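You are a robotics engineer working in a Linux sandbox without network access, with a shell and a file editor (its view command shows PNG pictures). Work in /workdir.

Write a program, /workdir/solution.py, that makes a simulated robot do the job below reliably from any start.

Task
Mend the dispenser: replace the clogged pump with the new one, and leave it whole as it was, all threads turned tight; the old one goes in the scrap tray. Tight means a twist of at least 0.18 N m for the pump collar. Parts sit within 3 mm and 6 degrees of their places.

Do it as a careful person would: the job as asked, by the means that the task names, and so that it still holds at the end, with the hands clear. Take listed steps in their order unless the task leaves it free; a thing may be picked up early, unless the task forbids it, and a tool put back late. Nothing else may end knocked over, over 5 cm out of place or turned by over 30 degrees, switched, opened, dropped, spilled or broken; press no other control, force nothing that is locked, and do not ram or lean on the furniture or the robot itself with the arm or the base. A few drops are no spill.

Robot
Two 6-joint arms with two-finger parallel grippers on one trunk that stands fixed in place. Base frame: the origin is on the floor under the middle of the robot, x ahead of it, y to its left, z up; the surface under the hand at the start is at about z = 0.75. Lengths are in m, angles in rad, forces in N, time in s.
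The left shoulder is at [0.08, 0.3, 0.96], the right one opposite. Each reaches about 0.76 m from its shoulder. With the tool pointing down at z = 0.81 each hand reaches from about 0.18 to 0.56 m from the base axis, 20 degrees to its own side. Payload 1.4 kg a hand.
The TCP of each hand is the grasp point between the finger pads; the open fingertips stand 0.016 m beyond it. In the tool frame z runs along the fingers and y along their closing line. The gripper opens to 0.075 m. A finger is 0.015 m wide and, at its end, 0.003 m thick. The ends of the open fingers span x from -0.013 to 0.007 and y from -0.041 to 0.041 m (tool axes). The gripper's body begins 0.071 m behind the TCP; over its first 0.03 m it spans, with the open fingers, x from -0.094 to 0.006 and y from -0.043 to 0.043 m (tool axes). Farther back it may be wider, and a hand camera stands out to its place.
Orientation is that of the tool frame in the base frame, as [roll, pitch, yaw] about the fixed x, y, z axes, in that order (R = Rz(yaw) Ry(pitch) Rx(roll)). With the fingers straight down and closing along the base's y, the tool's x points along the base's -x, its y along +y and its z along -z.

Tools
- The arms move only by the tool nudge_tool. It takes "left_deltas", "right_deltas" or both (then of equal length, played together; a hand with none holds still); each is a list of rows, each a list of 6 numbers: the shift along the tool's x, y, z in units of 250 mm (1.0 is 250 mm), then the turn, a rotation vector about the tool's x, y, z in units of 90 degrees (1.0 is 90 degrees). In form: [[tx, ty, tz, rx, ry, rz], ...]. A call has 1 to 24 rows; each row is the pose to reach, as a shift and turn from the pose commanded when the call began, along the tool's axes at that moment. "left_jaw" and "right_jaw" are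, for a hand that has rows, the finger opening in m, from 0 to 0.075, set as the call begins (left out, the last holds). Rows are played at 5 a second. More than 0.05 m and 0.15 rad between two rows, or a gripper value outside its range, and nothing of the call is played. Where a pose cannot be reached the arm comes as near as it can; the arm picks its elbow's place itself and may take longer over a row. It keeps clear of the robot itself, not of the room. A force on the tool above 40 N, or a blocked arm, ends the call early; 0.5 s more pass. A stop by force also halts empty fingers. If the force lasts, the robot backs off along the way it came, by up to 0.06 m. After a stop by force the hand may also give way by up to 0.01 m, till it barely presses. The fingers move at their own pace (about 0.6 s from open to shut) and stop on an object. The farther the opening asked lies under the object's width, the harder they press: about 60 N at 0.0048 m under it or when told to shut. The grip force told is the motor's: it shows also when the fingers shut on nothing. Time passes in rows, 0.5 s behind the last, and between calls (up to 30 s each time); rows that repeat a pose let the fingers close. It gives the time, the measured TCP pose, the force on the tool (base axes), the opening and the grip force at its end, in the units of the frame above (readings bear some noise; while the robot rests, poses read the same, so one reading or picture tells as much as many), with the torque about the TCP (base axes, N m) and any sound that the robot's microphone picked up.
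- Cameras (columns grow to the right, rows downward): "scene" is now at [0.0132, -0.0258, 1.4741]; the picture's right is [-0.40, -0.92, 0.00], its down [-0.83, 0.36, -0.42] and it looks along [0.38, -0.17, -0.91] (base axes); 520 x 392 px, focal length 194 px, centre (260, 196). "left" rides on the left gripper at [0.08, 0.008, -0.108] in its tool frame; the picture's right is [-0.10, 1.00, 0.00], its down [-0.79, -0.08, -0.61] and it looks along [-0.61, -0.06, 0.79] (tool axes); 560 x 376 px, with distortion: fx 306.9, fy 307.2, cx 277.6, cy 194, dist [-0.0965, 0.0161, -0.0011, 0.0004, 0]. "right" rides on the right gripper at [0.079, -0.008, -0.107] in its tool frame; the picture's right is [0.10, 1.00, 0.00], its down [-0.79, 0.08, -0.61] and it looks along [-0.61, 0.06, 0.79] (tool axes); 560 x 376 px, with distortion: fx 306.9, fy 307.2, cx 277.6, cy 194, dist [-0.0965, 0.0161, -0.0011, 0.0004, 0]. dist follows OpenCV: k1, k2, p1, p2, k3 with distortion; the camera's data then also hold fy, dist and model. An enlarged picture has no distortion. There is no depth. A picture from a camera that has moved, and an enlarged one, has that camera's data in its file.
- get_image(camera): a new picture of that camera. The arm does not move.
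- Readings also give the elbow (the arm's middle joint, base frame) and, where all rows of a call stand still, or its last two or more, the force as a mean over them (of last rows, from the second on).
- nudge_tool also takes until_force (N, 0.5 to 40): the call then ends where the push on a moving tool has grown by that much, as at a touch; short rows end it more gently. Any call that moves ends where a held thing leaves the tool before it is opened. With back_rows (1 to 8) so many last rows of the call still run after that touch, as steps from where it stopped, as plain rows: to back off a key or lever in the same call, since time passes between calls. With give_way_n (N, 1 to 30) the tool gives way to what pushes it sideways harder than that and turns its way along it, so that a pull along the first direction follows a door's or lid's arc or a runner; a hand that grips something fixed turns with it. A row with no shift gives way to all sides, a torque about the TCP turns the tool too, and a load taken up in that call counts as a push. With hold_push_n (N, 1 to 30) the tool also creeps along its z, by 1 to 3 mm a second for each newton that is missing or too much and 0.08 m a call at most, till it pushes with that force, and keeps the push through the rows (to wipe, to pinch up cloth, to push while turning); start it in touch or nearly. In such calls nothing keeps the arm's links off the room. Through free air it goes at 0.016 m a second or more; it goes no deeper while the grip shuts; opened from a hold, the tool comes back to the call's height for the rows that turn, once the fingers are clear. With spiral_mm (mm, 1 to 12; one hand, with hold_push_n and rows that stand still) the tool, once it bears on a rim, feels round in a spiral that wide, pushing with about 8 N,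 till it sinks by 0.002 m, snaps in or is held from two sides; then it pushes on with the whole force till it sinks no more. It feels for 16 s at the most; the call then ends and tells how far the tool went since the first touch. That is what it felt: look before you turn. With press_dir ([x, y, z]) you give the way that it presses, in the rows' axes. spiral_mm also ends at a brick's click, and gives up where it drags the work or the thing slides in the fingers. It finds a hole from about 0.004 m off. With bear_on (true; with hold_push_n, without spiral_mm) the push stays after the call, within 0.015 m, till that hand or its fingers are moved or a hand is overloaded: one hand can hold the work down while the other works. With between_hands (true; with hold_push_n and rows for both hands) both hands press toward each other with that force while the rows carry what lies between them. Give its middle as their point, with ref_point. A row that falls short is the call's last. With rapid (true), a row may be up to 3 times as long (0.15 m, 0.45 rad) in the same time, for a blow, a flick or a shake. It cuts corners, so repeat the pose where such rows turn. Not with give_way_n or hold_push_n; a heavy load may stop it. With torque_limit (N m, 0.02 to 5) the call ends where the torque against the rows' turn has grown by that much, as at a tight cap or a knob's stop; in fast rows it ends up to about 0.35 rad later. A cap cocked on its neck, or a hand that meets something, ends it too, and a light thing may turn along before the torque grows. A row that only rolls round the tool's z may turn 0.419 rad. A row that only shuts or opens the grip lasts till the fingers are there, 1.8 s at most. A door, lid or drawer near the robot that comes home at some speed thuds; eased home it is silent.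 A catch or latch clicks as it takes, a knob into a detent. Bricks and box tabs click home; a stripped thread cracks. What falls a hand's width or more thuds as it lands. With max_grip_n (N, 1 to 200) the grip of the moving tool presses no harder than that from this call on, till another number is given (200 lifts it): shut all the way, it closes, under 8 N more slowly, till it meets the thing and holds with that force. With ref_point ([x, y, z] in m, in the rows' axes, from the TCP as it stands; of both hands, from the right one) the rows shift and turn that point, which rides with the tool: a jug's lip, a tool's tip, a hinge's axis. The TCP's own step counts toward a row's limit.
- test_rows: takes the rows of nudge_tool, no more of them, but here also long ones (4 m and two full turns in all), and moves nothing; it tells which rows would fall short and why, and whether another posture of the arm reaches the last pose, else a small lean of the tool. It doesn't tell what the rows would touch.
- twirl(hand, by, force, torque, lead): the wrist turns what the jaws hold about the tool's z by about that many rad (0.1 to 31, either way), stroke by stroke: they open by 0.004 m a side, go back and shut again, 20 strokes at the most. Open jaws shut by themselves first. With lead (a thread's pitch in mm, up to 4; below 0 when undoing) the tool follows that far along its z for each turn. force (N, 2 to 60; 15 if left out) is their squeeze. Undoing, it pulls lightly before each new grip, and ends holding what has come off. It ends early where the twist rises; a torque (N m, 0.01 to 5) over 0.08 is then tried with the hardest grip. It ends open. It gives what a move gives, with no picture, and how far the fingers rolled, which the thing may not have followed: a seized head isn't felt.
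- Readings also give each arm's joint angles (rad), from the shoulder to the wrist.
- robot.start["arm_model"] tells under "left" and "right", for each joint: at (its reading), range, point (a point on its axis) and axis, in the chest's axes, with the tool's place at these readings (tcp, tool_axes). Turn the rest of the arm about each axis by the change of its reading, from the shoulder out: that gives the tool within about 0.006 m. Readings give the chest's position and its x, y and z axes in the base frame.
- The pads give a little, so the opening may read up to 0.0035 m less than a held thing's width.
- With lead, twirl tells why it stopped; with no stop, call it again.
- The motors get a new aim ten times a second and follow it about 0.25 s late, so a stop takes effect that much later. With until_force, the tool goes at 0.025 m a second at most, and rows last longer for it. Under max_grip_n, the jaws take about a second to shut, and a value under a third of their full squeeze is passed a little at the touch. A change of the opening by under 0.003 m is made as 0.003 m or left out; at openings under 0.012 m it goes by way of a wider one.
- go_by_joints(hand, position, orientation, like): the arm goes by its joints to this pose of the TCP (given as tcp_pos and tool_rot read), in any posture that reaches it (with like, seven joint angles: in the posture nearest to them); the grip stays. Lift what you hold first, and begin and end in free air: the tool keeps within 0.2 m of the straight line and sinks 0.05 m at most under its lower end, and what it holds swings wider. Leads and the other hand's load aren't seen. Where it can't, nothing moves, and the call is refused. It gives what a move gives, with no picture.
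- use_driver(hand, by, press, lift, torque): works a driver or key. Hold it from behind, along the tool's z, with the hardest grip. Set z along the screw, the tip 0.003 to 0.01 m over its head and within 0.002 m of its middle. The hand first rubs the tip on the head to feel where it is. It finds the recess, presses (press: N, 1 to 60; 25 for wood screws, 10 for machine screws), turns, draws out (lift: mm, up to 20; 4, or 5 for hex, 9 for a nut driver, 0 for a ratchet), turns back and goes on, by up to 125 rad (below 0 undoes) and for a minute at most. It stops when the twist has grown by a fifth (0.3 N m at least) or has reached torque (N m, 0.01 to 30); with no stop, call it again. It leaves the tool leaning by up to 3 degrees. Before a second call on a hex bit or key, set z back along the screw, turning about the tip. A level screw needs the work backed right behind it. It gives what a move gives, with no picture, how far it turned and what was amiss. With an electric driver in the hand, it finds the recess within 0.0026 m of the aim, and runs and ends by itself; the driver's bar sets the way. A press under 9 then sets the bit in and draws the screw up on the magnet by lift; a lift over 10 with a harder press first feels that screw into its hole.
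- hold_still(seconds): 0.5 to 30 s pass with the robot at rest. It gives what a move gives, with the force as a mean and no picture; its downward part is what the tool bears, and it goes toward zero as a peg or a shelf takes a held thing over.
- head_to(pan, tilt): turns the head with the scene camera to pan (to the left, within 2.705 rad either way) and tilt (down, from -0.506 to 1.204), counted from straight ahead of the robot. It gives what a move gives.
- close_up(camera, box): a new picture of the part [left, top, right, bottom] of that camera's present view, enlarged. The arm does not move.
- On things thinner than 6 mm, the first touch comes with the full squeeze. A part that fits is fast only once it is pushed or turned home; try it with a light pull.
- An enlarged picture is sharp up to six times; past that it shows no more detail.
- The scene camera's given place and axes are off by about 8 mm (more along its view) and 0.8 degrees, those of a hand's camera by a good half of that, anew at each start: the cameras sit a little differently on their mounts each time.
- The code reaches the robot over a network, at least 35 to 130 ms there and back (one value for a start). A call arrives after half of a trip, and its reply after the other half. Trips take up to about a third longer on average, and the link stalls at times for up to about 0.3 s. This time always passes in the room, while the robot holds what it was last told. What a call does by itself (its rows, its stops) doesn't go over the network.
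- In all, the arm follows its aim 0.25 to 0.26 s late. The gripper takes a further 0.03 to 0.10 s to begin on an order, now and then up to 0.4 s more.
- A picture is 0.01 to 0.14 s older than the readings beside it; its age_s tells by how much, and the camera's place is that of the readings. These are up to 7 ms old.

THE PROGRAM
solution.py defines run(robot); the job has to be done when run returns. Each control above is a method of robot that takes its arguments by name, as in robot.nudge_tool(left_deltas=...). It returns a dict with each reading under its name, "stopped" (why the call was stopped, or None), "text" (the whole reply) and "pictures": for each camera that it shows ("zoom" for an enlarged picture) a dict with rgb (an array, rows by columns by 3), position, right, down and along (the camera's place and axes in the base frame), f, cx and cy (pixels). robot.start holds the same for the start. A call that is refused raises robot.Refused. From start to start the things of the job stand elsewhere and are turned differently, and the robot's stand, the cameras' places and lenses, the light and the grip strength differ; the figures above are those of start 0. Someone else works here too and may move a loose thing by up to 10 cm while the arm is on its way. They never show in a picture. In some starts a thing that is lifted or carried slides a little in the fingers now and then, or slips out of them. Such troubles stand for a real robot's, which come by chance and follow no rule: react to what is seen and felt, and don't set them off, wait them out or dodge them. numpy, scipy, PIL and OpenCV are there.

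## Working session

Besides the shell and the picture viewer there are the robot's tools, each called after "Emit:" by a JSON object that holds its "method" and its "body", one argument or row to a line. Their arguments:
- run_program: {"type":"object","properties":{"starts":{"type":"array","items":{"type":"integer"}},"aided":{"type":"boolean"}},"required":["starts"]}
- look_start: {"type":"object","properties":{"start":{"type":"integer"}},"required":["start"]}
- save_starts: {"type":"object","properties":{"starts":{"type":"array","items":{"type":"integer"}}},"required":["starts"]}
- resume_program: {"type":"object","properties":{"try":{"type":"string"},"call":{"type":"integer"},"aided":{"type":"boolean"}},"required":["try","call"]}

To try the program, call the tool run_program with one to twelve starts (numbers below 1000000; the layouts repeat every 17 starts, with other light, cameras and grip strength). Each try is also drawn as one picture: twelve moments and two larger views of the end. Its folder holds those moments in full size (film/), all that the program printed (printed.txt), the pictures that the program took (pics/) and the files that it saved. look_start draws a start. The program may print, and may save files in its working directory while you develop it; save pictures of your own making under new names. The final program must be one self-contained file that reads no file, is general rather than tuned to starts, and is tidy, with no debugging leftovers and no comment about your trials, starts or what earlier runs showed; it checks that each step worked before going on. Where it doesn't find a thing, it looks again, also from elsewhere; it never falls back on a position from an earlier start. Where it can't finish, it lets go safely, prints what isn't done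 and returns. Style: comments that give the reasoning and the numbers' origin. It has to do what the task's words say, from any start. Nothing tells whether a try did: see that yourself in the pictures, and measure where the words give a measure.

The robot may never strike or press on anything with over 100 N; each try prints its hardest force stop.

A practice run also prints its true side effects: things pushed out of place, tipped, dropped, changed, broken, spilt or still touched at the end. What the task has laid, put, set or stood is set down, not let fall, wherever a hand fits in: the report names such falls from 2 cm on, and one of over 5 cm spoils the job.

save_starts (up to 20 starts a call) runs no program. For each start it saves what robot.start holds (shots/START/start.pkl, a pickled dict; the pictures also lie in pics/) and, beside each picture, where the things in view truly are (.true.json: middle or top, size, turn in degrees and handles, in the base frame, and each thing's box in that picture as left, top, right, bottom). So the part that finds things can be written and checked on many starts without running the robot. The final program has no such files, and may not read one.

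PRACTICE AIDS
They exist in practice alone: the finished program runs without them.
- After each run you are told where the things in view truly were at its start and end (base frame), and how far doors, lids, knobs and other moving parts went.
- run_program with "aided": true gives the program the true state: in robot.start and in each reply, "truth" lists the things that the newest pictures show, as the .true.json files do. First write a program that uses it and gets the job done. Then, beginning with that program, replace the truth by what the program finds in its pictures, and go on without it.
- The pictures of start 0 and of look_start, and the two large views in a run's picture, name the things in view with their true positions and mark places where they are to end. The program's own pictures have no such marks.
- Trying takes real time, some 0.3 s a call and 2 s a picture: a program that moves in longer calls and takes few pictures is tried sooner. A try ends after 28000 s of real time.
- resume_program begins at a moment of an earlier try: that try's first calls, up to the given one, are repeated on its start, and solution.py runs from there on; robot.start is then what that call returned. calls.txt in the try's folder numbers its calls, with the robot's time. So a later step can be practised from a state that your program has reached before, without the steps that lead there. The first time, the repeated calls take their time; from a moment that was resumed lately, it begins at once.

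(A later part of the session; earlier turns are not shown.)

Emit:
{"method": "run_program", "body": {
  "starts": [152,153,154,155,156,157,158,159,160,161,162,163]
}}

```text
start 152: the program ran to its end; ended at 999 s after 724 calls; force stops 0; side effects: none; picture: runs/072_start152/film.png
truly, at the start (base frame, m): hand wash dispenser middle [0.364, 0.158, 0.81], turned -74.0 degrees; new pump middle [0.429, 0.296, 0.826], turned -56.0 degrees; pump head middle [0.36, 0.157, 0.904], turned -74.0 degrees; pump collar middle [0.364, 0.158, 0.867], turned -74.0 degrees; dust cover middle [0.364, 0.158, 0.884], turned -74.0 degrees; disp scrap top [0.381, -0.265, 0.754], turned -72.0 degrees; green spares tray middle [0.429, 0.296, 0.793], turned -56.0 degrees; scrap tray middle [0.381, -0.265, 0.759], turned -72.0 degrees; crumpled wet wipe middle [0.594, -0.276, 0.762], its own corners [[0.528, -0.237, 0.778], [0.56, -0.313, 0.753], [0.63, -0.33, 0.77], [0.619, -0.233, 0.753]], 54% lying open; fresh wet wipe middle [0.64, -0.391, 0.76], its own corners [[0.564, -0.372, 0.76], [0.565, -0.41, 0.76], [0.715, -0.41, 0.76], [0.714, -0.372, 0.76]], 65% lying open; pack of wet wipes middle [0.64, -0.392, 0.759]; leaflet middle [0.624, 0.113, 0.883], turned -90.0 degrees; plastic basket middle [0.673, -0.343, 0.788], turned -90.0 degrees; folded wet wipe middle [0.708, -0.27, 0.755], its own corners [[0.675, -0.232, 0.753], [0.674, -0.232, 0.753], [0.675, -0.233, 0.754], [0.676, -0.232, 0.754]], 27% lying open; dish cloth middle [0.543, -0.692, 0.751], its own corners [[0.448, -0.593, 0.751], [0.443, -0.781, 0.751], [0.631, -0.788, 0.751], [0.637, -0.6, 0.751]], 100% lying open
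truly, at the end (base frame, m): hand wash dispenser middle [0.363, 0.158, 0.81], turned -74.0 degrees; new pump middle [0.362, 0.158, 0.839], turned -91.0 degrees; pump head middle [0.358, 0.157, 0.904], turned -74.0 degrees; pump collar middle [0.363, 0.158, 0.867], turned -105.0 degrees; dust cover middle [0.363, 0.158, 0.884], turned -104.0 degrees; clogged pump middle [0.382, -0.267, 0.764], turned -1.0 degrees; disp scrap top [0.381, -0.265, 0.754], turned -72.0 degrees; green spares tray middle [0.428, 0.296, 0.793], turned -56.0 degrees; scrap tray middle [0.381, -0.265, 0.759], turned -72.0 degrees; crumpled wet wipe middle [0.594, -0.276, 0.762], its own corners [[0.528, -0.237, 0.778], [0.56, -0.313, 0.753], [0.63, -0.33, 0.77], [0.619, -0.233, 0.753]], 54% lying open; fresh wet wipe middle [0.64, -0.391, 0.76], its own corners [[0.564, -0.372, 0.76], [0.565, -0.41, 0.76], [0.715, -0.41, 0.76], [0.714, -0.372, 0.76]], 65% lying open; pack of wet wipes middle [0.64, -0.392, 0.759]
truly, parts that move: spray bottle trigger turns from 0 (shut) to 20 (open) degrees: -0 at the start, -0 to -0 on the way, -0 at the end
the dispenser is mended

start 153: the program ran to its end; ended at 966 s after 763 calls; force stops 0; side effects: none; picture: runs/072_start153/film.png
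truly, at the start (base frame, m): hand wash dispenser middle [0.384, -0.127, 0.81], turned -57.0 degrees; new pump middle [0.422, 0.195, 0.826], turned -82.0 degrees; pump head middle [0.38, -0.129, 0.904], turned -57.0 degrees; pump collar middle [0.384, -0.127, 0.867], turned -57.0 degrees; dust cover middle [0.384, -0.127, 0.884], turned -57.0 degrees; disp scrap top [0.345, -0.354, 0.754], turned -127.0 degrees; scrap tray middle [0.345, -0.354, 0.759], turned -127.0 degrees; green spares tray middle [0.422, 0.195, 0.793], turned -82.0 degrees; crumpled wet wipe middle [0.594, -0.326, 0.762], its own corners [[0.528, -0.287, 0.778], [0.56, -0.363, 0.753], [0.63, -0.38, 0.77], [0.619, -0.283, 0.753]], 54% lying open; pack of wet wipes middle [0.64, -0.442, 0.759]; plastic basket middle [0.673, -0.393, 0.788], turned -90.0 degrees; folded wet wipe middle [0.708, -0.32, 0.755], its own corners [[0.675, -0.282, 0.753], [0.674, -0.282, 0.753], [0.675, -0.283, 0.754], [0.676, -0.282, 0.754]], 27% lying open; leaflet middle [0.634, -0.027, 0.883], turned -85.0 degrees
truly, at the end (base frame, m): hand wash dispenser middle [0.379, -0.134, 0.81], turned -59.0 degrees; new pump middle [0.378, -0.135, 0.839], turned -158.0 degrees; pump head middle [0.375, -0.138, 0.904], turned -58.0 degrees; pump collar middle [0.379, -0.134, 0.867], turned -55.0 degrees; dust cover middle [0.379, -0.134, 0.884], turned -117.0 degrees; clogged pump middle [0.34, -0.354, 0.764], turned -36.0 degrees; disp scrap top [0.345, -0.354, 0.754], turned -127.0 degrees; scrap tray middle [0.345, -0.354, 0.759], turned -127.0 degrees; green spares tray middle [0.421, 0.195, 0.793], turned -82.0 degrees; crumpled wet wipe middle [0.594, -0.326, 0.762], its own corners [[0.528, -0.287, 0.778], [0.56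, -0.363, 0.753], [0.63, -0.38, 0.77], [0.619, -0.283, 0.753]], 54% lying open
there is no room at the bottle; looking again
the dispenser is mended

start 154: the program ran to its end; ended at 962 s after 718 calls; force stops 0; side effects: none; picture: runs/072_start154/film.png
truly, at the start (base frame, m): hand wash dispenser middle [0.407, 0.029, 0.81], turned -51.0 degrees; new pump middle [0.49, 0.33, 0.826], turned -56.0 degrees; pump head middle [0.404, 0.027, 0.904], turned -51.0 degrees; pump collar middle [0.407, 0.029, 0.867], turned -51.0 degrees; dust cover middle [0.407, 0.029, 0.884], turned -51.0 degrees; disp scrap top [0.433, -0.36, 0.754], turned -69.0 degrees; scrap tray middle [0.433, -0.36, 0.759], turned -69.0 degrees; green spares tray middle [0.49, 0.33, 0.793], turned -56.0 degrees; crumpled wet wipe middle [0.694, -0.226, 0.762], its own corners [[0.628, -0.187, 0.778], [0.66, -0.263, 0.753], [0.73, -0.28, 0.77], [0.719, -0.183, 0.753]], 54% lying open; fresh wet wipe middle [0.74, -0.341, 0.76], its own corners [[0.664, -0.322, 0.76], [0.665, -0.36, 0.76], [0.815, -0.36, 0.76], [0.814, -0.322, 0.76]], 65% lying open; pack of wet wipes middle [0.74, -0.342, 0.759]; plastic basket middle [0.773, -0.293, 0.788], turned -90.0 degrees; leaflet middle [0.75, 0.085, 0.883], turned -85.0 degrees; folded wet wipe middle [0.808, -0.22, 0.755], its own corners [[0.775, -0.182, 0.753], [0.774, -0.182, 0.753], [0.775, -0.183, 0.754], [0.776, -0.182, 0.754]], 27% lying open; dish cloth middle [0.643, -0.642, 0.751], its own corners [[0.548, -0.543, 0.751], [0.543, -0.731, 0.751], [0.731, -0.738, 0.751], [0.737, -0.55, 0.751]], 100% lying open
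truly, at the end (base frame, m): hand wash dispenser middle [0.409, 0.028, 0.81], turned -50.0 degrees; new pump middle [0.409, 0.028, 0.839], turned -65.0 degrees; pump head middle [0.405, 0.024, 0.904], turned -49.0 degrees; pump collar middle [0.409, 0.028, 0.867], turned -27.0 degrees; dust cover middle [0.409, 0.028, 0.884], turned -63.0 degrees; clogged pump middle [0.429, -0.361, 0.764], turned -178.0 degrees; disp scrap top [0.431, -0.36, 0.754], turned -69.0 degrees; scrap tray middle [0.431, -0.36, 0.759], turned -69.0 degrees; green spares tray middle [0.49, 0.33, 0.793], turned -56.0 degrees
truly, parts that move: spray bottle trigger turns from 0 (shut) to 20 (open) degrees: -0 at the start, -0 to -0 on the way, -0 at the end
the dispenser is mended

start 155: the program ran to its end; ended at 930 s after 730 calls; force stops 0; side effects: none; picture: runs/072_start155/film.png
truly, at the start (base frame, m): hand wash dispenser middle [0.459, 0.171, 0.81], turned -164.0 degrees; new pump middle [0.447, 0.327, 0.826], turned -67.0 degrees; pump head middle [0.458, 0.175, 0.904], turned -164.0 degrees; pump collar middle [0.459, 0.171, 0.867], turned -164.0 degrees; dust cover middle [0.459, 0.171, 0.884], turned -164.0 degrees; clogged pump middle [0.459, 0.171, 0.839], turned -164.0 degrees; disp scrap top [0.367, -0.294, 0.754], turned -105.0 degrees; green spares tray middle [0.446, 0.327, 0.793], turned -67.0 degrees; scrap tray middle [0.367, -0.294, 0.759], turned -105.0 degrees; crumpled wet wipe middle [0.644, -0.226, 0.762], its own corners [[0.578, -0.187, 0.778], [0.61, -0.263, 0.753], [0.68, -0.28, 0.77], [0.669, -0.183, 0.753]], 54% lying open; fresh wet wipe middle [0.69, -0.341, 0.76], its own corners [[0.614, -0.322, 0.76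], [0.615, -0.36, 0.76], [0.765, -0.36, 0.76], [0.764, -0.322, 0.76]], 65% lying open; pack of wet wipes middle [0.69, -0.342, 0.759]; plastic basket middle [0.723, -0.293, 0.788], turned -90.0 degrees; leaflet middle [0.719, 0.16, 0.883], turned -90.0 degrees; folded wet wipe middle [0.758, -0.22, 0.755], its own corners [[0.725, -0.182, 0.753], [0.724, -0.182, 0.753], [0.725, -0.183, 0.754], [0.726, -0.182, 0.754]], 27% lying open; dish cloth middle [0.593, -0.642, 0.751], its own corners [[0.498, -0.543, 0.751], [0.493, -0.731, 0.751], [0.681, -0.738, 0.751], [0.687, -0.55, 0.751]], 100% lying open
truly, at the end (base frame, m): hand wash dispenser middle [0.468, 0.173, 0.81], turned -165.0 degrees; new pump middle [0.467, 0.173, 0.839], turned -113.0 degrees; pump head middle [0.466, 0.177, 0.904], turned -163.0 degrees; pump collar middle [0.468, 0.173, 0.867], turned -150.0 degrees; dust cover middle [0.468, 0.173, 0.884], turned 166.0 degrees; clogged pump middle [0.361, -0.295, 0.764], turned 171.0 degrees; disp scrap top [0.367, -0.294, 0.754], turned -105.0 degrees; scrap tray middle [0.367, -0.294, 0.759], turned -105.0 degrees; green spares tray middle [0.445, 0.327, 0.793], turned -67.0 degrees
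the dispenser is mended

start 156: the program ran to its end; ended at 1213 s after 1000 calls; force stops 0; side effects: none; picture: runs/072_start156/film.png
truly, at the start (base frame, m): hand wash dispenser middle [0.434, -0.132, 0.81], turned -73.0 degrees; new pump middle [0.547, 0.206, 0.826], turned -64.0 degrees; pump head middle [0.43, -0.133, 0.904], turned -73.0 degrees; pump collar middle [0.434, -0.132, 0.867], turned -73.0 degrees; dust cover middle [0.434, -0.132, 0.884], turned -73.0 degrees; clogged pump middle [0.434, -0.132, 0.839], turned -73.0 degrees; disp scrap top [0.478, -0.396, 0.754], turned -74.0 degrees; scrap tray middle [0.478, -0.396, 0.759], turned -74.0 degrees; green spares tray middle [0.547, 0.206, 0.793], turned -64.0 degrees; crumpled wet wipe middle [0.694, -0.326, 0.762], its own corners [[0.628, -0.287, 0.778], [0.66, -0.363, 0.753], [0.73, -0.38, 0.77], [0.719, -0.283, 0.753]], 54% lying open; pack of wet wipes middle [0.74, -0.442, 0.759]; plastic basket middle [0.773, -0.393, 0.788], turned -90.0 degrees; folded wet wipe middle [0.808, -0.32, 0.755], its own corners [[0.775, -0.282, 0.753], [0.774, -0.282, 0.753], [0.775, -0.283, 0.754], [0.776, -0.282, 0.754]], 27% lying open; leaflet middle [0.754, 0.03, 0.883], turned -93.0 degrees
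truly, at the end (base frame, m): hand wash dispenser middle [0.441, -0.141, 0.81], turned -75.0 degrees; new pump middle [0.441, -0.14, 0.839], turned -154.0 degrees; pump head middle [0.437, -0.142, 0.904], turned -73.0 degrees; pump collar middle [0.441, -0.141, 0.867], turned -49.0 degrees; dust cover middle [0.441, -0.141, 0.884], turned -123.0 degrees; clogged pump middle [0.481, -0.398, 0.764], turned -1.0 degrees; disp scrap top [0.478, -0.397, 0.754], turned -74.0 degrees; scrap tray middle [0.478, -0.397, 0.759], turned -74.0 degrees; green spares tray middle [0.547, 0.206, 0.793], turned -64.0 degrees
the right hand was stopped: stopped in row 14 (right hand): the held thing left the tool; the commanded pose is now the measured one; looking again
the dispenser is mended

start 157: the program ran to its end; ended at 902 s after 727 calls; force stops 0; side effects: none; picture: runs/072_start157/film.png
truly, at the start (base frame, m): hand wash dispenser middle [0.5, 0.136, 0.81], turned -47.0 degrees; pump head middle [0.496, 0.133, 0.904], turned -47.0 degrees; pump collar middle [0.5, 0.136, 0.867], turned -47.0 degrees; dust cover middle [0.5, 0.136, 0.884], turned -47.0 degrees; clogged pump middle [0.5, 0.136, 0.839], turned -47.0 degrees; disp scrap top [0.452, -0.176, 0.754], turned -101.0 degrees; green spares tray middle [0.508, 0.401, 0.793], turned -125.0 degrees; scrap tray middle [0.452, -0.176, 0.759], turned -101.0 degrees; leaflet middle [0.724, 0.231, 0.883], turned -88.0 degrees; crumpled wet wipe middle [0.694, -0.176, 0.762], its own corners [[0.628, -0.137, 0.778], [0.66, -0.213, 0.753], [0.73, -0.23, 0.77], [0.719, -0.133, 0.753]], 54% lying open; fresh wet wipe middle [0.74, -0.291, 0.76], its own corners [[0.664, -0.272, 0.76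], [0.665, -0.31, 0.76], [0.815, -0.31, 0.76], [0.814, -0.272, 0.76]], 65% lying open; pack of wet wipes middle [0.74, -0.292, 0.759]; plastic basket middle [0.773, -0.243, 0.788], turned -90.0 degrees; dish cloth middle [0.643, -0.592, 0.751], its own corners [[0.548, -0.493, 0.751], [0.543, -0.681, 0.751], [0.731, -0.688, 0.751], [0.737, -0.5, 0.751]], 100% lying open
truly, at the end (base frame, m): hand wash dispenser middle [0.508, 0.129, 0.81], turned -48.0 degrees; new pump middle [0.508, 0.128, 0.839], turned -159.0 degrees; pump head middle [0.505, 0.125, 0.904], turned -46.0 degrees; pump collar middle [0.508, 0.129, 0.867], turned -83.0 degrees; dust cover middle [0.508, 0.129, 0.884], turned -76.0 degrees; clogged pump middle [0.446, -0.178, 0.764], turned -2.0 degrees; disp scrap top [0.452, -0.176, 0.754], turned -101.0 degrees; green spares tray middle [0.508, 0.401, 0.793], turned -125.0 degrees; scrap tray middle [0.452, -0.176, 0.759], turned -101.0 degrees
truly, parts that move: foot talc flip lid turns from 0 (shut) to 150 (open) degrees: -0 at the start, -0 to -0 on the way, -0 at the end
the dispenser is mended

start 158: the program ran to its end; ended at 976 s after 788 calls; force stops 0; side effects: none; picture: runs/072_start158/film.png
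truly, at the start (base frame, m): hand wash dispenser middle [0.435, 0.193, 0.81], turned -123.0 degrees; new pump middle [0.483, 0.355, 0.826], turned -76.0 degrees; pump head middle [0.432, 0.195, 0.904], turned -123.0 degrees; pump collar middle [0.435, 0.193, 0.867], turned -123.0 degrees; dust cover middle [0.435, 0.193, 0.884], turned -123.0 degrees; clogged pump middle [0.435, 0.193, 0.839], turned -123.0 degrees; disp scrap top [0.457, -0.265, 0.754], turned -91.0 degrees; green spares tray middle [0.483, 0.354, 0.793], turned -76.0 degrees; scrap tray middle [0.457, -0.265, 0.759], turned -91.0 degrees; crumpled wet wipe middle [0.644, -0.226, 0.762], its own corners [[0.578, -0.187, 0.778], [0.61, -0.263, 0.753], [0.68, -0.28, 0.77], [0.669, -0.183, 0.753]], 54% lying open; fresh wet wipe middle [0.69, -0.341, 0.76], its own corners [[0.614, -0.322, 0.76], [0.615, -0.36, 0.76], [0.765, -0.36, 0.76], [0.764, -0.322, 0.76]], 65% lying open; pack of wet wipes middle [0.69, -0.342, 0.759]; leaflet middle [0.693, 0.123, 0.883], turned -87.0 degrees; plastic basket middle [0.723, -0.293, 0.788], turned -90.0 degrees; folded wet wipe middle [0.758, -0.22, 0.755], its own corners [[0.725, -0.182, 0.753], [0.724, -0.182, 0.753], [0.725, -0.183, 0.754], [0.726, -0.182, 0.754]], 27% lying open; dish cloth middle [0.593, -0.642, 0.751], its own corners [[0.498, -0.543, 0.751], [0.493, -0.731, 0.751], [0.681, -0.738, 0.751], [0.687, -0.55, 0.751]], 100% lying open
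truly, at the end (base frame, m): hand wash dispenser middle [0.443, 0.185, 0.81], turned -125.0 degrees; new pump middle [0.442, 0.186, 0.839], turned -73.0 degrees; pump head middle [0.439, 0.189, 0.904], turned -123.0 degrees; pump collar middle [0.443, 0.185, 0.867], turned -94.0 degrees; dust cover middle [0.443, 0.185, 0.884], turned -165.0 degrees; clogged pump middle [0.458, -0.265, 0.764], turned -172.0 degrees; disp scrap top [0.457, -0.265, 0.754], turned -91.0 degrees; green spares tray middle [0.482, 0.354, 0.793], turned -76.0 degrees; scrap tray middle [0.457, -0.265, 0.759], turned -91.0 degrees
the cover is not where it was; looking again
the dispenser is mended

start 159: the program ran to its end; ended at 926 s after 740 calls; force stops 0; side effects: none; picture: runs/072_start159/film.png
truly, at the start (base frame, m): hand wash dispenser middle [0.408, 0.053, 0.81], turned -99.0 degrees; new pump middle [0.451, 0.292, 0.826], turned -67.0 degrees; pump head middle [0.404, 0.054, 0.904], turned -99.0 degrees; pump collar middle [0.408, 0.053, 0.867], turned -99.0 degrees; dust cover middle [0.408, 0.053, 0.884], turned -99.0 degrees; disp scrap top [0.37, -0.369, 0.754], turned -59.0 degrees; green spares tray middle [0.451, 0.292, 0.793], turned -67.0 degrees; scrap tray middle [0.37, -0.369, 0.759], turned -59.0 degrees; crumpled wet wipe middle [0.644, -0.276, 0.762], its own corners [[0.578, -0.237, 0.778], [0.61, -0.313, 0.753], [0.68, -0.33, 0.77], [0.669, -0.233, 0.753]], 54% lying open; pack of wet wipes middle [0.69, -0.392, 0.759]; leaflet middle [0.678, 0.12, 0.883], turned -93.0 degrees; plastic basket middle [0.723, -0.343, 0.788], turned -90.0 degrees; folded wet wipe middle [0.758, -0.27, 0.755], its own corners [[0.725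, -0.232, 0.753], [0.724, -0.232, 0.753], [0.725, -0.233, 0.754], [0.726, -0.232, 0.754]], 27% lying open
truly, at the end (base frame, m): hand wash dispenser middle [0.414, 0.051, 0.81], turned -99.0 degrees; new pump middle [0.414, 0.051, 0.839], turned -138.0 degrees; pump head middle [0.409, 0.051, 0.904], turned -100.0 degrees; pump collar middle [0.414, 0.051, 0.867], turned -130.0 degrees; dust cover middle [0.414, 0.051, 0.884], turned -158.0 degrees; clogged pump middle [0.372, -0.367, 0.764], turned -156.0 degrees; disp scrap top [0.369, -0.369, 0.754], turned -59.0 degrees; scrap tray middle [0.369, -0.369, 0.759], turned -59.0 degrees; green spares tray middle [0.45, 0.292, 0.793], turned -67.0 degrees
the dispenser is mended

start 160: the program ran to its end; ended at 934 s after 761 calls; force stops 0; side effects: none; picture: runs/072_start160/film.png
truly, at the start (base frame, m): hand wash dispenser middle [0.3, 0.167, 0.81], turned -66.0 degrees; new pump middle [0.397, 0.393, 0.826], turned -59.0 degrees; pump head middle [0.296, 0.165, 0.904], turned -66.0 degrees; pump collar middle [0.3, 0.167, 0.867], turned -66.0 degrees; dust cover middle [0.3, 0.167, 0.884], turned -66.0 degrees; disp scrap top [0.347, -0.179, 0.754], turned -85.0 degrees; green spares tray middle [0.397, 0.393, 0.793], turned -59.0 degrees; scrap tray middle [0.347, -0.179, 0.759], turned -85.0 degrees; leaflet middle [0.648, 0.222, 0.883], turned -92.0 degrees; crumpled wet wipe middle [0.594, -0.176, 0.762], its own corners [[0.528, -0.137, 0.778], [0.56, -0.213, 0.753], [0.63, -0.23, 0.77], [0.619, -0.133, 0.753]], 54% lying open; fresh wet wipe middle [0.64, -0.291, 0.76], its own corners [[0.564, -0.272, 0.76], [0.565, -0.31, 0.76], [0.715, -0.31, 0.76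], [0.714, -0.272, 0.76]], 65% lying open; pack of wet wipes middle [0.64, -0.292, 0.759]; plastic basket middle [0.673, -0.243, 0.788], turned -90.0 degrees; dish cloth middle [0.543, -0.592, 0.751], its own corners [[0.448, -0.493, 0.751], [0.443, -0.681, 0.751], [0.631, -0.688, 0.751], [0.637, -0.5, 0.751]], 100% lying open; folded wet wipe middle [0.708, -0.17, 0.755], its own corners [[0.675, -0.132, 0.753], [0.674, -0.132, 0.753], [0.675, -0.133, 0.754], [0.676, -0.132, 0.754]], 27% lying open; elbow rub bottle middle [0.801, 0.171, 0.815], turned -94.0 degrees
truly, at the end (base frame, m): hand wash dispenser middle [0.296, 0.165, 0.81], turned -65.0 degrees; new pump middle [0.296, 0.166, 0.839], turned -22.0 degrees; pump head middle [0.292, 0.164, 0.904], turned -64.0 degrees; pump collar middle [0.296, 0.165, 0.867], turned -56.0 degrees; dust cover middle [0.296, 0.165, 0.884], turned -54.0 degrees; clogged pump middle [0.342, -0.181, 0.764], turned -169.0 degrees; disp scrap top [0.347, -0.179, 0.754], turned -85.0 degrees; green spares tray middle [0.397, 0.393, 0.793], turned -59.0 degrees; scrap tray middle [0.347, -0.179, 0.759], turned -85.0 degrees; dish cloth middle [0.543, -0.592, 0.751], its own corners [[0.448, -0.493, 0.751], [0.443, -0.681, 0.751], [0.631, -0.688, 0.751], [0.637, -0.5, 0.751]], 100% lying open
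truly, parts that move: spray bottle trigger turns from 0 (shut) to 20 (open) degrees: -0 at the start, -0 to -0 on the way, -0 at the end
the dispenser is mended

start 161: the program ran to its end; ended at 1104 s after 856 calls; force stops 0; side effects: none; picture: runs/072_start161/film.png
truly, at the start (base frame, m): hand wash dispenser middle [0.341, -0.074, 0.81], turned -81.0 degrees; new pump middle [0.409, 0.167, 0.826], turned -57.0 degrees; pump head middle [0.337, -0.074, 0.904], turned -81.0 degrees; pump collar middle [0.341, -0.074, 0.867], turned -81.0 degrees; dust cover middle [0.341, -0.074, 0.884], turned -81.0 degrees; disp scrap top [0.332, -0.357, 0.754], turned -88.0 degrees; scrap tray middle [0.332, -0.357, 0.759], turned -88.0 degrees; green spares tray middle [0.409, 0.167, 0.793], turned -57.0 degrees; crumpled wet wipe middle [0.594, -0.326, 0.762], its own corners [[0.528, -0.287, 0.778], [0.56, -0.363, 0.753], [0.63, -0.38, 0.77], [0.619, -0.283, 0.753]], 54% lying open; pack of wet wipes middle [0.64, -0.442, 0.759]; plastic basket middle [0.673, -0.393, 0.788], turned -90.0 degrees; leaflet middle [0.643, 0.093, 0.883], turned -84.0 degrees; folded wet wipe middle [0.708, -0.32, 0.755], its own corners [[0.675, -0.282, 0.753], [0.674, -0.282, 0.753], [0.675, -0.283, 0.754], [0.676, -0.282, 0.754]], 27% lying open
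truly, at the end (base frame, m): hand wash dispenser middle [0.349, -0.079, 0.81], turned -82.0 degrees; new pump middle [0.349, -0.08, 0.839], turned -169.0 degrees; pump head middle [0.345, -0.081, 0.904], turned -81.0 degrees; pump collar middle [0.349, -0.079, 0.867], turned -27.0 degrees; dust cover middle [0.349, -0.079, 0.884], turned -126.0 degrees; clogged pump middle [0.336, -0.357, 0.764], turned 180.0 degrees; disp scrap top [0.332, -0.357, 0.754], turned -88.0 degrees; scrap tray middle [0.332, -0.357, 0.759], turned -88.0 degrees; green spares tray middle [0.408, 0.168, 0.793], turned -57.0 degrees; crumpled wet wipe middle [0.594, -0.326, 0.762], its own corners [[0.528, -0.287, 0.778], [0.56, -0.363, 0.753], [0.63, -0.38, 0.77], [0.619, -0.283, 0.753]], 54% lying open; fresh wet wipe middle [0.64, -0.441, 0.76], its own corners [[0.564, -0.422, 0.76], [0.565, -0.46, 0.76], [0.715, -0.46, 0.76], [0.714, -0.422, 0.76]], 65% lying open; pack of wet wipes middle [0.64, -0.442, 0.759]
the right hand has no way in; looking again
the new pump does not sit right; looking again
the dispenser is mended

start 162: the program ran to its end; ended at 1022 s after 778 calls; force stops 0; side effects: none; picture: runs/072_start162/film.png
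truly, at the start (base frame, m): hand wash dispenser middle [0.505, 0.114, 0.81], turned -49.0 degrees; new pump middle [0.553, 0.345, 0.826], turned -94.0 degrees; pump head middle [0.502, 0.112, 0.904], turned -49.0 degrees; pump collar middle [0.505, 0.114, 0.867], turned -49.0 degrees; dust cover middle [0.505, 0.114, 0.884], turned -49.0 degrees; clogged pump middle [0.505, 0.114, 0.839], turned -49.0 degrees; disp scrap top [0.493, -0.332, 0.754], turned -81.0 degrees; scrap tray middle [0.493, -0.332, 0.759], turned -81.0 degrees; green spares tray middle [0.553, 0.345, 0.793], turned -94.0 degrees; leaflet middle [0.762, 0.21, 0.883], turned -89.0 degrees; crumpled wet wipe middle [0.744, -0.226, 0.762], its own corners [[0.678, -0.187, 0.778], [0.71, -0.263, 0.753], [0.78, -0.28, 0.77], [0.769, -0.183, 0.753]], 54% lying open; fresh wet wipe middle [0.79, -0.341, 0.76], its own corners [[0.714, -0.322, 0.76], [0.715, -0.36, 0.76], [0.865, -0.36, 0.76], [0.864, -0.322, 0.76]], 65% lying open; pack of wet wipes middle [0.79, -0.342, 0.759]; plastic basket middle [0.823, -0.293, 0.788], turned -90.0 degrees
truly, at the end (base frame, m): hand wash dispenser middle [0.507, 0.114, 0.81], turned -49.0 degrees; new pump middle [0.507, 0.114, 0.839], turned -77.0 degrees; pump head middle [0.504, 0.111, 0.904], turned -48.0 degrees; pump collar middle [0.507, 0.114, 0.867], turned -41.0 degrees; dust cover middle [0.507, 0.114, 0.884], turned -68.0 degrees; clogged pump middle [0.488, -0.334, 0.764], turned -179.0 degrees; disp scrap top [0.491, -0.332, 0.754], turned -80.0 degrees; scrap tray middle [0.491, -0.332, 0.759], turned -80.0 degrees; green spares tray middle [0.553, 0.345, 0.793], turned -94.0 degrees
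the dispenser is mended

start 163: the program ran to its end; ended at 1036 s after 870 calls; force stops 0; side effects: none; picture: runs/072_start163/film.png
truly, at the start (base frame, m): hand wash dispenser middle [0.462, 0.227, 0.81], turned -67.0 degrees; new pump middle [0.579, 0.306, 0.826], turned -84.0 degrees; pump head middle [0.458, 0.225, 0.904], turned -67.0 degrees; pump collar middle [0.462, 0.227, 0.867], turned -67.0 degrees; dust cover middle [0.462, 0.227, 0.884], turned -67.0 degrees; clogged pump middle [0.462, 0.227, 0.839], turned -67.0 degrees; disp scrap top [0.465, -0.294, 0.754], turned -64.0 degrees; scrap tray middle [0.465, -0.294, 0.759], turned -64.0 degrees; green spares tray middle [0.579, 0.306, 0.793], turned -84.0 degrees; crumpled wet wipe middle [0.694, -0.176, 0.762], its own corners [[0.628, -0.137, 0.778], [0.66, -0.213, 0.753], [0.73, -0.23, 0.77], [0.719, -0.133, 0.753]], 54% lying open; fresh wet wipe middle [0.74, -0.291, 0.76], its own corners [[0.664, -0.272, 0.76], [0.665, -0.31, 0.76], [0.815, -0.31, 0.76], [0.814, -0.272, 0.76]], 65% lying open; pack of wet wipes middle [0.74, -0.292, 0.759]; plastic basket middle [0.773, -0.243, 0.788], turned -90.0 degrees; dish cloth middle [0.643, -0.592, 0.751], its own corners [[0.548, -0.493, 0.751], [0.543, -0.681, 0.751], [0.731, -0.688, 0.751], [0.737, -0.5, 0.751]], 100% lying open; folded wet wipe middle [0.808, -0.17, 0.755], its own corners [[0.775, -0.132, 0.753], [0.774, -0.132, 0.753], [0.775, -0.133, 0.754], [0.776, -0.132, 0.754]], 27% lying open
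truly, at the end (base frame, m): hand wash dispenser middle [0.466, 0.23, 0.81], turned -67.0 degrees; new pump middle [0.465, 0.23, 0.839], turned -175.0 degrees; pump head middle [0.462, 0.228, 0.904], turned -67.0 degrees; pump collar middle [0.466, 0.23, 0.867], turned -105.0 degrees; dust cover middle [0.466, 0.23, 0.884], turned -96.0 degrees; clogged pump middle [0.458, -0.294, 0.764], turned -12.0 degrees; disp scrap top [0.465, -0.294, 0.754], turned -64.0 degrees; scrap tray middle [0.465, -0.294, 0.759], turned -64.0 degrees; green spares tray middle [0.578, 0.306, 0.793], turned -84.0 degrees
the jaws read 13 mm on the old pump; looking again
the jaws read 13 mm on the old pump; looking again
the dispenser is mended
```

View /workdir/runs/072_start156/film.png

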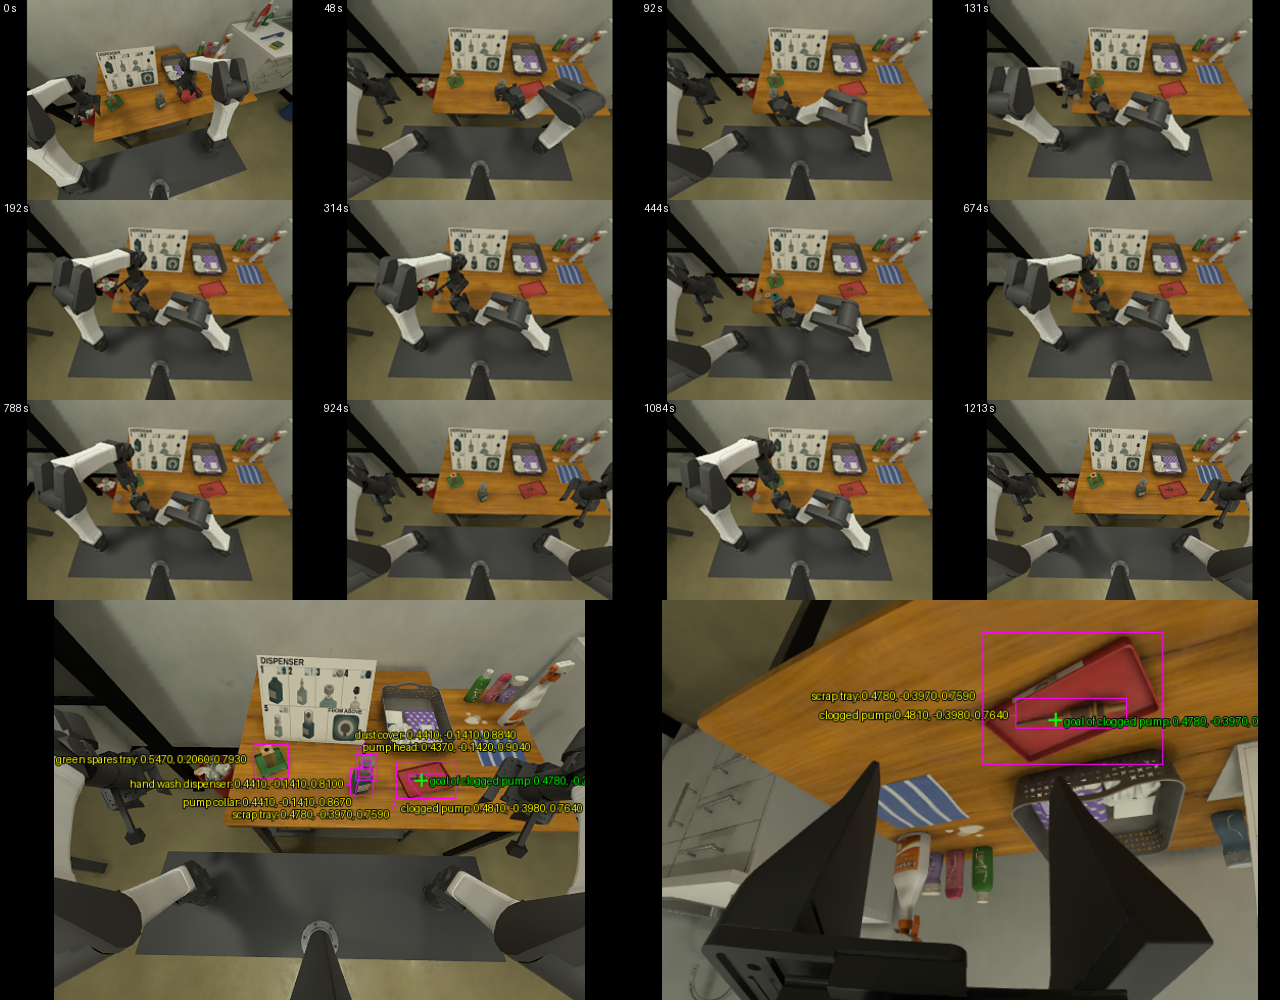

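```bash
cd /workdir && ls runs/072_start156 && grep -n "left the tool" runs/072_start156/calls.txt | cut -c1-400; head -5 runs/072_start156/calls.txt | cut -c1-300; grep -il "thud\|crack" runs/072_*/calls.txt; cat dev/raw.py
```

```text
calls.txt
film
film.png
pics
printed.txt
solution.py
1 1.5 s nudge_tool
2 2.6 s nudge_tool
3 5.0 s nudge_tool
4 7.5 s nudge_tool
5 8.7 s head_to
# raw.py COLS SCALE RUN:n ... : raw pictures
import sys,pickle,glob,cv2,numpy as np
def pf(run,n):
    d=sorted(glob.glob(f'/workdir/runs/{run}*'))[0]
    C=pickle.load(open(d+'/calls.pkl','rb')); ns=[i+1 for i,c in enumerate(C) if c[0] in('get_image','close_up')]
    F=sorted((f for f in glob.glob(d+'/pics/*.png') if '/000_' not in f),key=lambda f:int(f.split('/')[-1].split('_')[0]))
    k=min(range(len(ns)),key=lambda i:abs(ns[i]-n-.1)); return F[k],ns[k]
ims=[];sc=float(sys.argv[2]);cols=int(sys.argv[1])
for a in sys.argv[3:]:
    run,n=a.split(':'); f,n=pf(run,int(n)); im=cv2.imread(f); im=(255*(im/255.)**.7).astype(np.uint8); im=cv2.resize(im,None,fx=sc,fy=sc,interpolation=cv2.INTER_AREA)
    cv2.putText(im,'%s:%d %s'%(run[-8:],n,f.split('_')[-1][:-4]),(3,im.shape[0]-5),0,.38,(0,255,255),1,cv2.LINE_AA); ims.append(im)
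h=max(i.shape[0] for i in ims);w=max(i.shape[1] for i in ims)
W=np.zeros((h*((len(ims)+cols-1)//cols),w*cols,3),np.uint8)
for k,i in enumerate(ims): W[h*(k//cols):h*(k//cols)+i.shape[0],w*(k%cols):w*(k%cols)+i.shape[1]]=i
cv2.imwrite('/workdir/m.png',W)
```

```bash
cd /workdir && cat src/80_handler.py
```

```text
# ----------------------------------------------------------------- handler

# The jaws' opening on the way in and out, what they read on the thing (m), and their squeeze (N).
Grip = namedtuple("Grip", "opening width force")
GRIPS = {"bottle": Grip(0.075, 0.0575, 40), "cover": Grip(0.066, 0.052, 30), "head": Grip(0.04, 0.021, 25),
         "collar": Grip(0.048, 0.037, 45), "old pump": Grip(0.024, 0.007, 15), "new pump": Grip(0.024, 0.007, 15)}
BOTTLE_WEIGHT = 4.5  # N; the parts weigh next to nothing
FLAT = 76  # degrees that a hand can lean on the bottle, with its camera about 1 cm over the table


def grip_frame(name, T, heading, lean):
    """The tool frame for taking a thing that rests at T. The fingertips reach 16 mm past the TCP."""
    if tumbled(T):  # with the fingertips 6 mm past its axis; the head below its nozzle, a pump by its stem
        up = {"cover": 50, "collar": 9, "head": 4}.get(name, 127)
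        return back(tool(apply(T, up * MM * UP), heading, lean), 0.01)
    if name == "bottle":  # high enough for the camera to clear the table, and the fingers' rack the cover by 8 mm
        up, short = 77 + 0.5 * (FLAT - lean / DEG), 12.3 + 0.15 * (FLAT - lean / DEG)
    elif "pump" in name:  # by the stem, with the fingers' lowest corner 3 mm over the boss
        up, short = 118 + 16 * np.cos(lean) + 6 * np.sin(lean), 6.4 * np.sin(lean)
    else:  # the small parts as low as leaves 4 mm under the fingertips
        up, short = 72 if name == "cover" else 20, 0.25 * max(lean / DEG - 22, 0)
    return tool(apply(T, up * MM * UP) - short * MM * toward(heading), heading, lean)


def ways_to_right(name, T, anyhow):
    """As ways_to_take, for a part that lies on its side or stands on its top.

    Close to the table the hand can lean from -35 to 48 degrees, so one carry tips a part by nearly a right angle."""
    along = bearing(T[:3, 2])  # where its top points
    if tilt_of(T) > 135 * DEG:
        headings = np.arange(0, 360, 15) * DEG
        useful = [(heading, lean) for heading in headings for lean in (48, -35)]
    else:
        headings = along, along + np.pi
        # A pump is then held as if it had been taken from the side. Leaning back, a finger would meet the nozzle.
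        leans_back = {"old pump": (-14, -22), "new pump": (-30, -22), "head": ()}.get(name, (-35, -28))
        useful = [(along, lean) for lean in leans_back]
        useful += [(along + np.pi, lean) for lean in (48, 42) if "pump" not in name]
    ways = [(0, way) for way in useful if anyhow or "pump" in name]
    ways += [(ROOMY + abs(lean) * 0.1 * MM, (heading, lean)) for heading in headings for lean in range(-24, 49, 12)
             if anyhow and (lean >= 0 or name != "head")]
    return [(cost, heading, lean * DEG) for cost, (heading, lean) in ways]


def ways_to_take(name, T, anyhow):
    """(cost, heading, lean) of the grips on a thing that rests at T.

    anyhow: also those that serve only to set a part down again, in a better place or attitude."""
    if tumbled(T):
        return ways_to_right(name, T, anyhow)
    round_about = [(0, heading * DEG) for heading in range(0, 360, 15)]
    if name == "bottle":  # by its flat sides
        headings, leans = [(0, yaw_of(T) + k * np.pi / 2) for k in range(4)], (FLAT, 67, 58)
    elif name == "head":  # with the nozzle between the fingers
        # Toward the camera it stands clear of them; the other way it has room only within 15 degrees.
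        headings = [(abs(off) * 0.15 * MM, yaw_of(T) + (end + off) * DEG)
                    for end, offs in ((90, range(-36, 37, 12)), (-90, (-12, 0, 12))) for off in offs]
        leans = 12, 22, 0
    else:
        # At 12 degrees an upright push runs through the wrist, so the soft joints don't tilt the hand.
        # The collar is taken square for the wrist to roll it, the old pump from the side to be laid down.
        headings = round_about
        leans = {"cover": (12, 22), "collar": (0, 8), "old pump": (70, 62), "new pump": (20, 30, 40, 50)}[name]
    if anyhow:
        leans = 12, 24, 0, 36, -12, 46, -24
    return [(cost + k * 3 * MM, heading, lean * DEG) for cost, heading in headings for k, lean in enumerate(leans)]


class Handler(Scout):
    """Takes things, carries them and sets them down."""

    def __init__(self, robot):
        super().__init__(robot)
        self.fingers_at = dict.fromkeys(HANDS)  # the thing that is between a hand's fingers, gripped or not

    def rest(self, hand):
        """To the side and up, where the hand hides nothing of the table from the scene camera."""
        side = 1 if hand == "left" else -1
        if self.fingers_at[hand] and self.world.held(hand) in (None, "bottle"):
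            raise Trouble(f"the {hand} hand is not clear of the {self.fingers_at[hand]}")
        # With a part in it, the hand stays over the table.
        options = [(0.1 * (x + y), tool([0.26 + x, (0.42 - y) * side, 1.0], 30 * DEG * side, 25 * DEG))
                   for x in (0, 0.04, 0.08) for y in (0, 0.04, 0.08)]
        inland = lambda T: min(self.space.read_map(self.space.to_edge, T[:3, 3]) - 0.03, ROOMY)
        self.travel(hand, best(options, inland) if self.world.held(hand) else options[0][1])
        self.feel(hand)

    def awkward(self, hand, T):
        """A small cost for headings that take the wrist from its middle."""
        return 2 * MM * abs(wrap(angles_of(T)[0] - self.world.chains[hand].ahead(T[:3, 3])))

    def company(self, name):
        """The things that the fingers may come close to for a grip on this one."""
        return self.world.family(self.world.root(name)) + ["scrap"] * (name == "old pump")

    def grip_room(self, hand, name, goal, lift=0.02, skip=()):
        """The room for going in to a grip, for lifting from there, and for the camera to see it."""
        frames, skip = [goal, back(goal, 0.035), shift(z=lift) @ goal], [*skip, *self.company(name)]
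        room = self.space.sight(hand, goal, skip) + 5 * MM
        if name == "bottle":  # far out, the arm can't be wound up enough to lift it
            room = min(room, self.WIND_UP - BOTTLE_WEIGHT * self.world.chains[hand].softness(frames[2]))
        return room if room < 0 else min(room, self.space.room(hand, frames, GRIPS[name].opening, skip))

    def choose_grip(self, hands, name, ends=(), anyhow=False):
        """The roomiest (hand, tool frame, end) for a thing.

        ends: (cost, frame) pairs; the grip must also serve with the thing at one of these."""
        T, lift, options = self.world.pose(name), max(self.way_up(name), 0.02), []
        for hand in (hand for hand in hands if not self.world.held(hand)):
            for cost, heading, lean in ways_to_take(name, T, anyhow):
                goal = grip_frame(name, T, heading, lean)
                options += [(cost + more + self.awkward(hand, goal) + self.awkward(hand, end @ inv(T) @ goal),
                             (hand, goal, end)) for more, end in ends or [(0, T)]]

        def worth(option):
            hand, goal, end = option
            room = self.grip_room(hand, name, goal, lift)
            return min(room, self.grip_room(hand, name, end @ inv(T) @ goal)) if ends and room > 0 else room

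        return best(options, worth, 0, f"there is no room to take the {name}")

    def stance(self, hand, goal, opening, distance):
        """A frame about so far before a grip, from which the camera sees the thing."""
        heading, lean, _ = angles_of(goal)
        options = [(abs(more) * 0.15 * MM + 0.02 * abs(1 - part),
                    back(tool(goal[:3, 3], heading, lean + more * DEG), part * distance))
                   for more in (0, -12, 12, -24, 24, -36) for part in (1, 0.75, 2)]
        return best(options, lambda T: self.space.room(hand, [T], opening), -3 * MM, f"the {hand} hand has no way in")

    def approach(self, hand, name, goal):
        self.travel(hand, self.stance(hand, goal, GRIPS[name].opening, 0.1), jaw=GRIPS[name].opening)
        fit, T = self.must_see(hand, name, margin=0.035), self.world.pose(name)
        if name == "bottle" and fit.share[name] < 0.75:  # the label's edges may have been taken for its corners
            turned = self.choose(hand, name, [(fit.view, None, F, doubt(12, 1, 0.5, 8)) for F in square_turns(T)])
            if turned is not None:
                self.world.rests(name, standing(T[:3, 3]))
                if abs(yaw_of(inv(T) @ turned)) > 20 * DEG:
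                    raise Trouble("the bottle is not turned as it seemed")

    def take(self, hand, name, goal):
        """Shuts the jaws on a thing, going in by stages and looking at each."""
        world, grip = self.world, GRIPS[name]
        on_it = inv(world.pose(name)) @ goal
        goal = lambda: world.pose(name) @ on_it

        def check_room():
            """The goal follows the thing, which may have been moved to a tighter place."""
            if self.space.room(hand, [goal()], grip.opening, self.company(name)) < -3 * MM:
                raise Trouble(f"there is no room at the {name}")

        if norm(world.place(hand) - goal()[:3, 3]) > 0.075:
            self.approach(hand, name, goal())
        self.travel(hand, self.stance(hand, goal(), grip.opening, 0.045), jaw=grip.opening, pace=0.015)
        self.must_see(hand, name)
        check_room()
        self.move(hand, back(goal(), 0.03), pace=0.01)
        self.see(hand, name, around=world.skin(name))
        self.settle(hand, back(goal(), 0.028), 1.5 * MM)
        check_room()
        self.fingers_at[hand] = name
        for way in (0.02, 0.01, 0):  # in one go, friction would lead it up to 5 mm aside
            self.move(hand, back(goal(), way), pace=0.005)
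        self.see(hand, name, around=world.skin(name))
        self.settle(hand, goal())
        self.shut(hand, name)

    def shut(self, hand, name):
        grip = GRIPS[name]
        if abs(self.jaws(hand, 0, grip.force) - grip.width) > 2.5 * MM:
            raise Trouble(f"the jaws read {self.world.width(hand) / MM:.0f} mm on the {name}")

    def weight(self, hand):
        return -BOTTLE_WEIGHT * UP * (self.world.held(hand) == "bottle")

    def feel(self, hand):
        """Checks by the opening that the hand still has what it took."""
        name = self.world.held(hand)
        if name and self.world.width(hand) < GRIPS[name].width - 3.5 * MM:
            self.world.rehang(name, None)
            self.astray.add(name)
            self.fallen.add(name)
            raise Trouble(f"the {name} slipped out of the {hand} hand")

    def inspect(self, hand):
        """Checks that the hand still has what it took, and sees how that lies in the fingers."""
        self.feel(hand)
        world, name = self.world, self.world.held(hand)
        fit = self.see(hand, name)
        if not fit or fit.found < self.SURE:  # it may have swung between the pads
            view, T = self.picture(hand, world.skin(name), 0.04), world.between(hand, name)
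            swung = [(view, hand, tip(angle * DEG) @ T, doubt(3, 3, 6, 2)) for angle in range(-90, 91, 15) if angle]
            if self.choose(hand, name, swung, self.SURE) is None and not fit:
                self.must_see(hand, name)

    def holding(self, hand, T):
        """The tool frame that brings what the hand holds to T."""
        return T @ inv(self.world.between(hand, self.world.held(hand)))

    def facing(self, hand, T, heading):
        """T turned about the upright so that, with the held thing there, the hand has this heading."""
        turn = heading - angles_of(self.holding(hand, T))[0]
        return frame(rotation(turn * UP) @ T[:3, :3], T[:3, 3])

    def way_up(self, name):
        """How far a thing has to rise to be clear of what it sits in or on."""
        world = self.world
        own, others = world.skin(name), world.skin(*set(world.things) - set(world.family(name)))
        foot = own[own[:, 2].argmin()]
        near = norm(others[:, :2] - world.place(name)[:2]) < norm(own[:, :2] - world.place(name)[:2]).max() + 5 * MM
        return others[near, 2].max(initial=0) + 0.012 - foot[2]

    def lift(self, hand, start=None):
        """Lifts the held thing clear, up the vertical through the tool frame `start`."""
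        name, now = self.world.held(hand), self.world.pose(hand)
        start = now if start is None else shift(z=now[2, 3] - start[2, 3]) @ start
        self.move(hand, start, shift(z=max(self.way_up(name), 0.02)) @ start, load=self.weight(hand), pace=0.01)
        self.inspect(hand)
        for _ in range(3):  # the soft joints stop up to 1 cm short, and the thing may have slid in the fingers
            if self.way_up(name) > 3 * MM:
                self.move(hand, shift(z=self.way_up(name)) @ self.world.pose(hand), pace=0.01)

    def bring(self, hand, T, pace=0.03):
        """Carries the held thing to T."""
        self.travel(hand, self.holding(hand, T), load=self.weight(hand), pace=pace)
        self.inspect(hand)
        self.settle(hand, self.holding(hand, T), 2 * MM)

    def open(self, hand, onto=None, load=FREE):
        """Unwinds the soft joints first, or the hand would spring as it lets go. onto: what gets the held thing."""
        with suppress(Trouble):
            self.bear(hand, load)
            if self.world.held(hand) == "bottle":
                # Let go on an edge or from a hard squeeze it rocks, which swings the loose head.
                self.jaws(hand, 0, 3)
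                self.bear(hand, BOTTLE_WEIGHT * UP)
                self.bear(hand, load)
        if self.world.held(hand):
            self.world.rehang(self.world.held(hand), onto)
        self.jaws(hand, GRIPS[self.fingers_at[hand]].opening)
        self.world.loosen(hand + " rest", doubt(1, 1, 0.4, 0.4))

    def back_off(self, hand):
        self.edge_to(hand, back(self.world.pose(hand), 0.04), self.company(self.fingers_at[hand]))
        self.fingers_at[hand] = None

    def set_down(self, hand, T, settled=None):
        """Sets the held thing on the table at T. settled: the frame that it then tips into, if it does."""
        world, name = self.world, self.world.held(hand)
        self.bring(hand, shift(z=0.025 if name == "bottle" else 0.015) @ T, pace=0.015 if name == "bottle" else 0.03)
        slack = 0.004 + 3 * world.height_doubt(name)
        if abs(self.lower(hand, self.holding(hand, T), slack + 0.004)) > slack:
            self.space.bumps.append(T[:3, 3])
            raise Trouble(f"the {name} does not rest on the table")
        self.feel(hand)
        self.open(hand)
        if settled is not None:
            world.rehang(name, None, inv(T) @ settled)
        world.rests(name, T if settled is None else settled)
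        self.see(hand, name)
        self.back_off(hand)
        self.must_see(hand, name)
```

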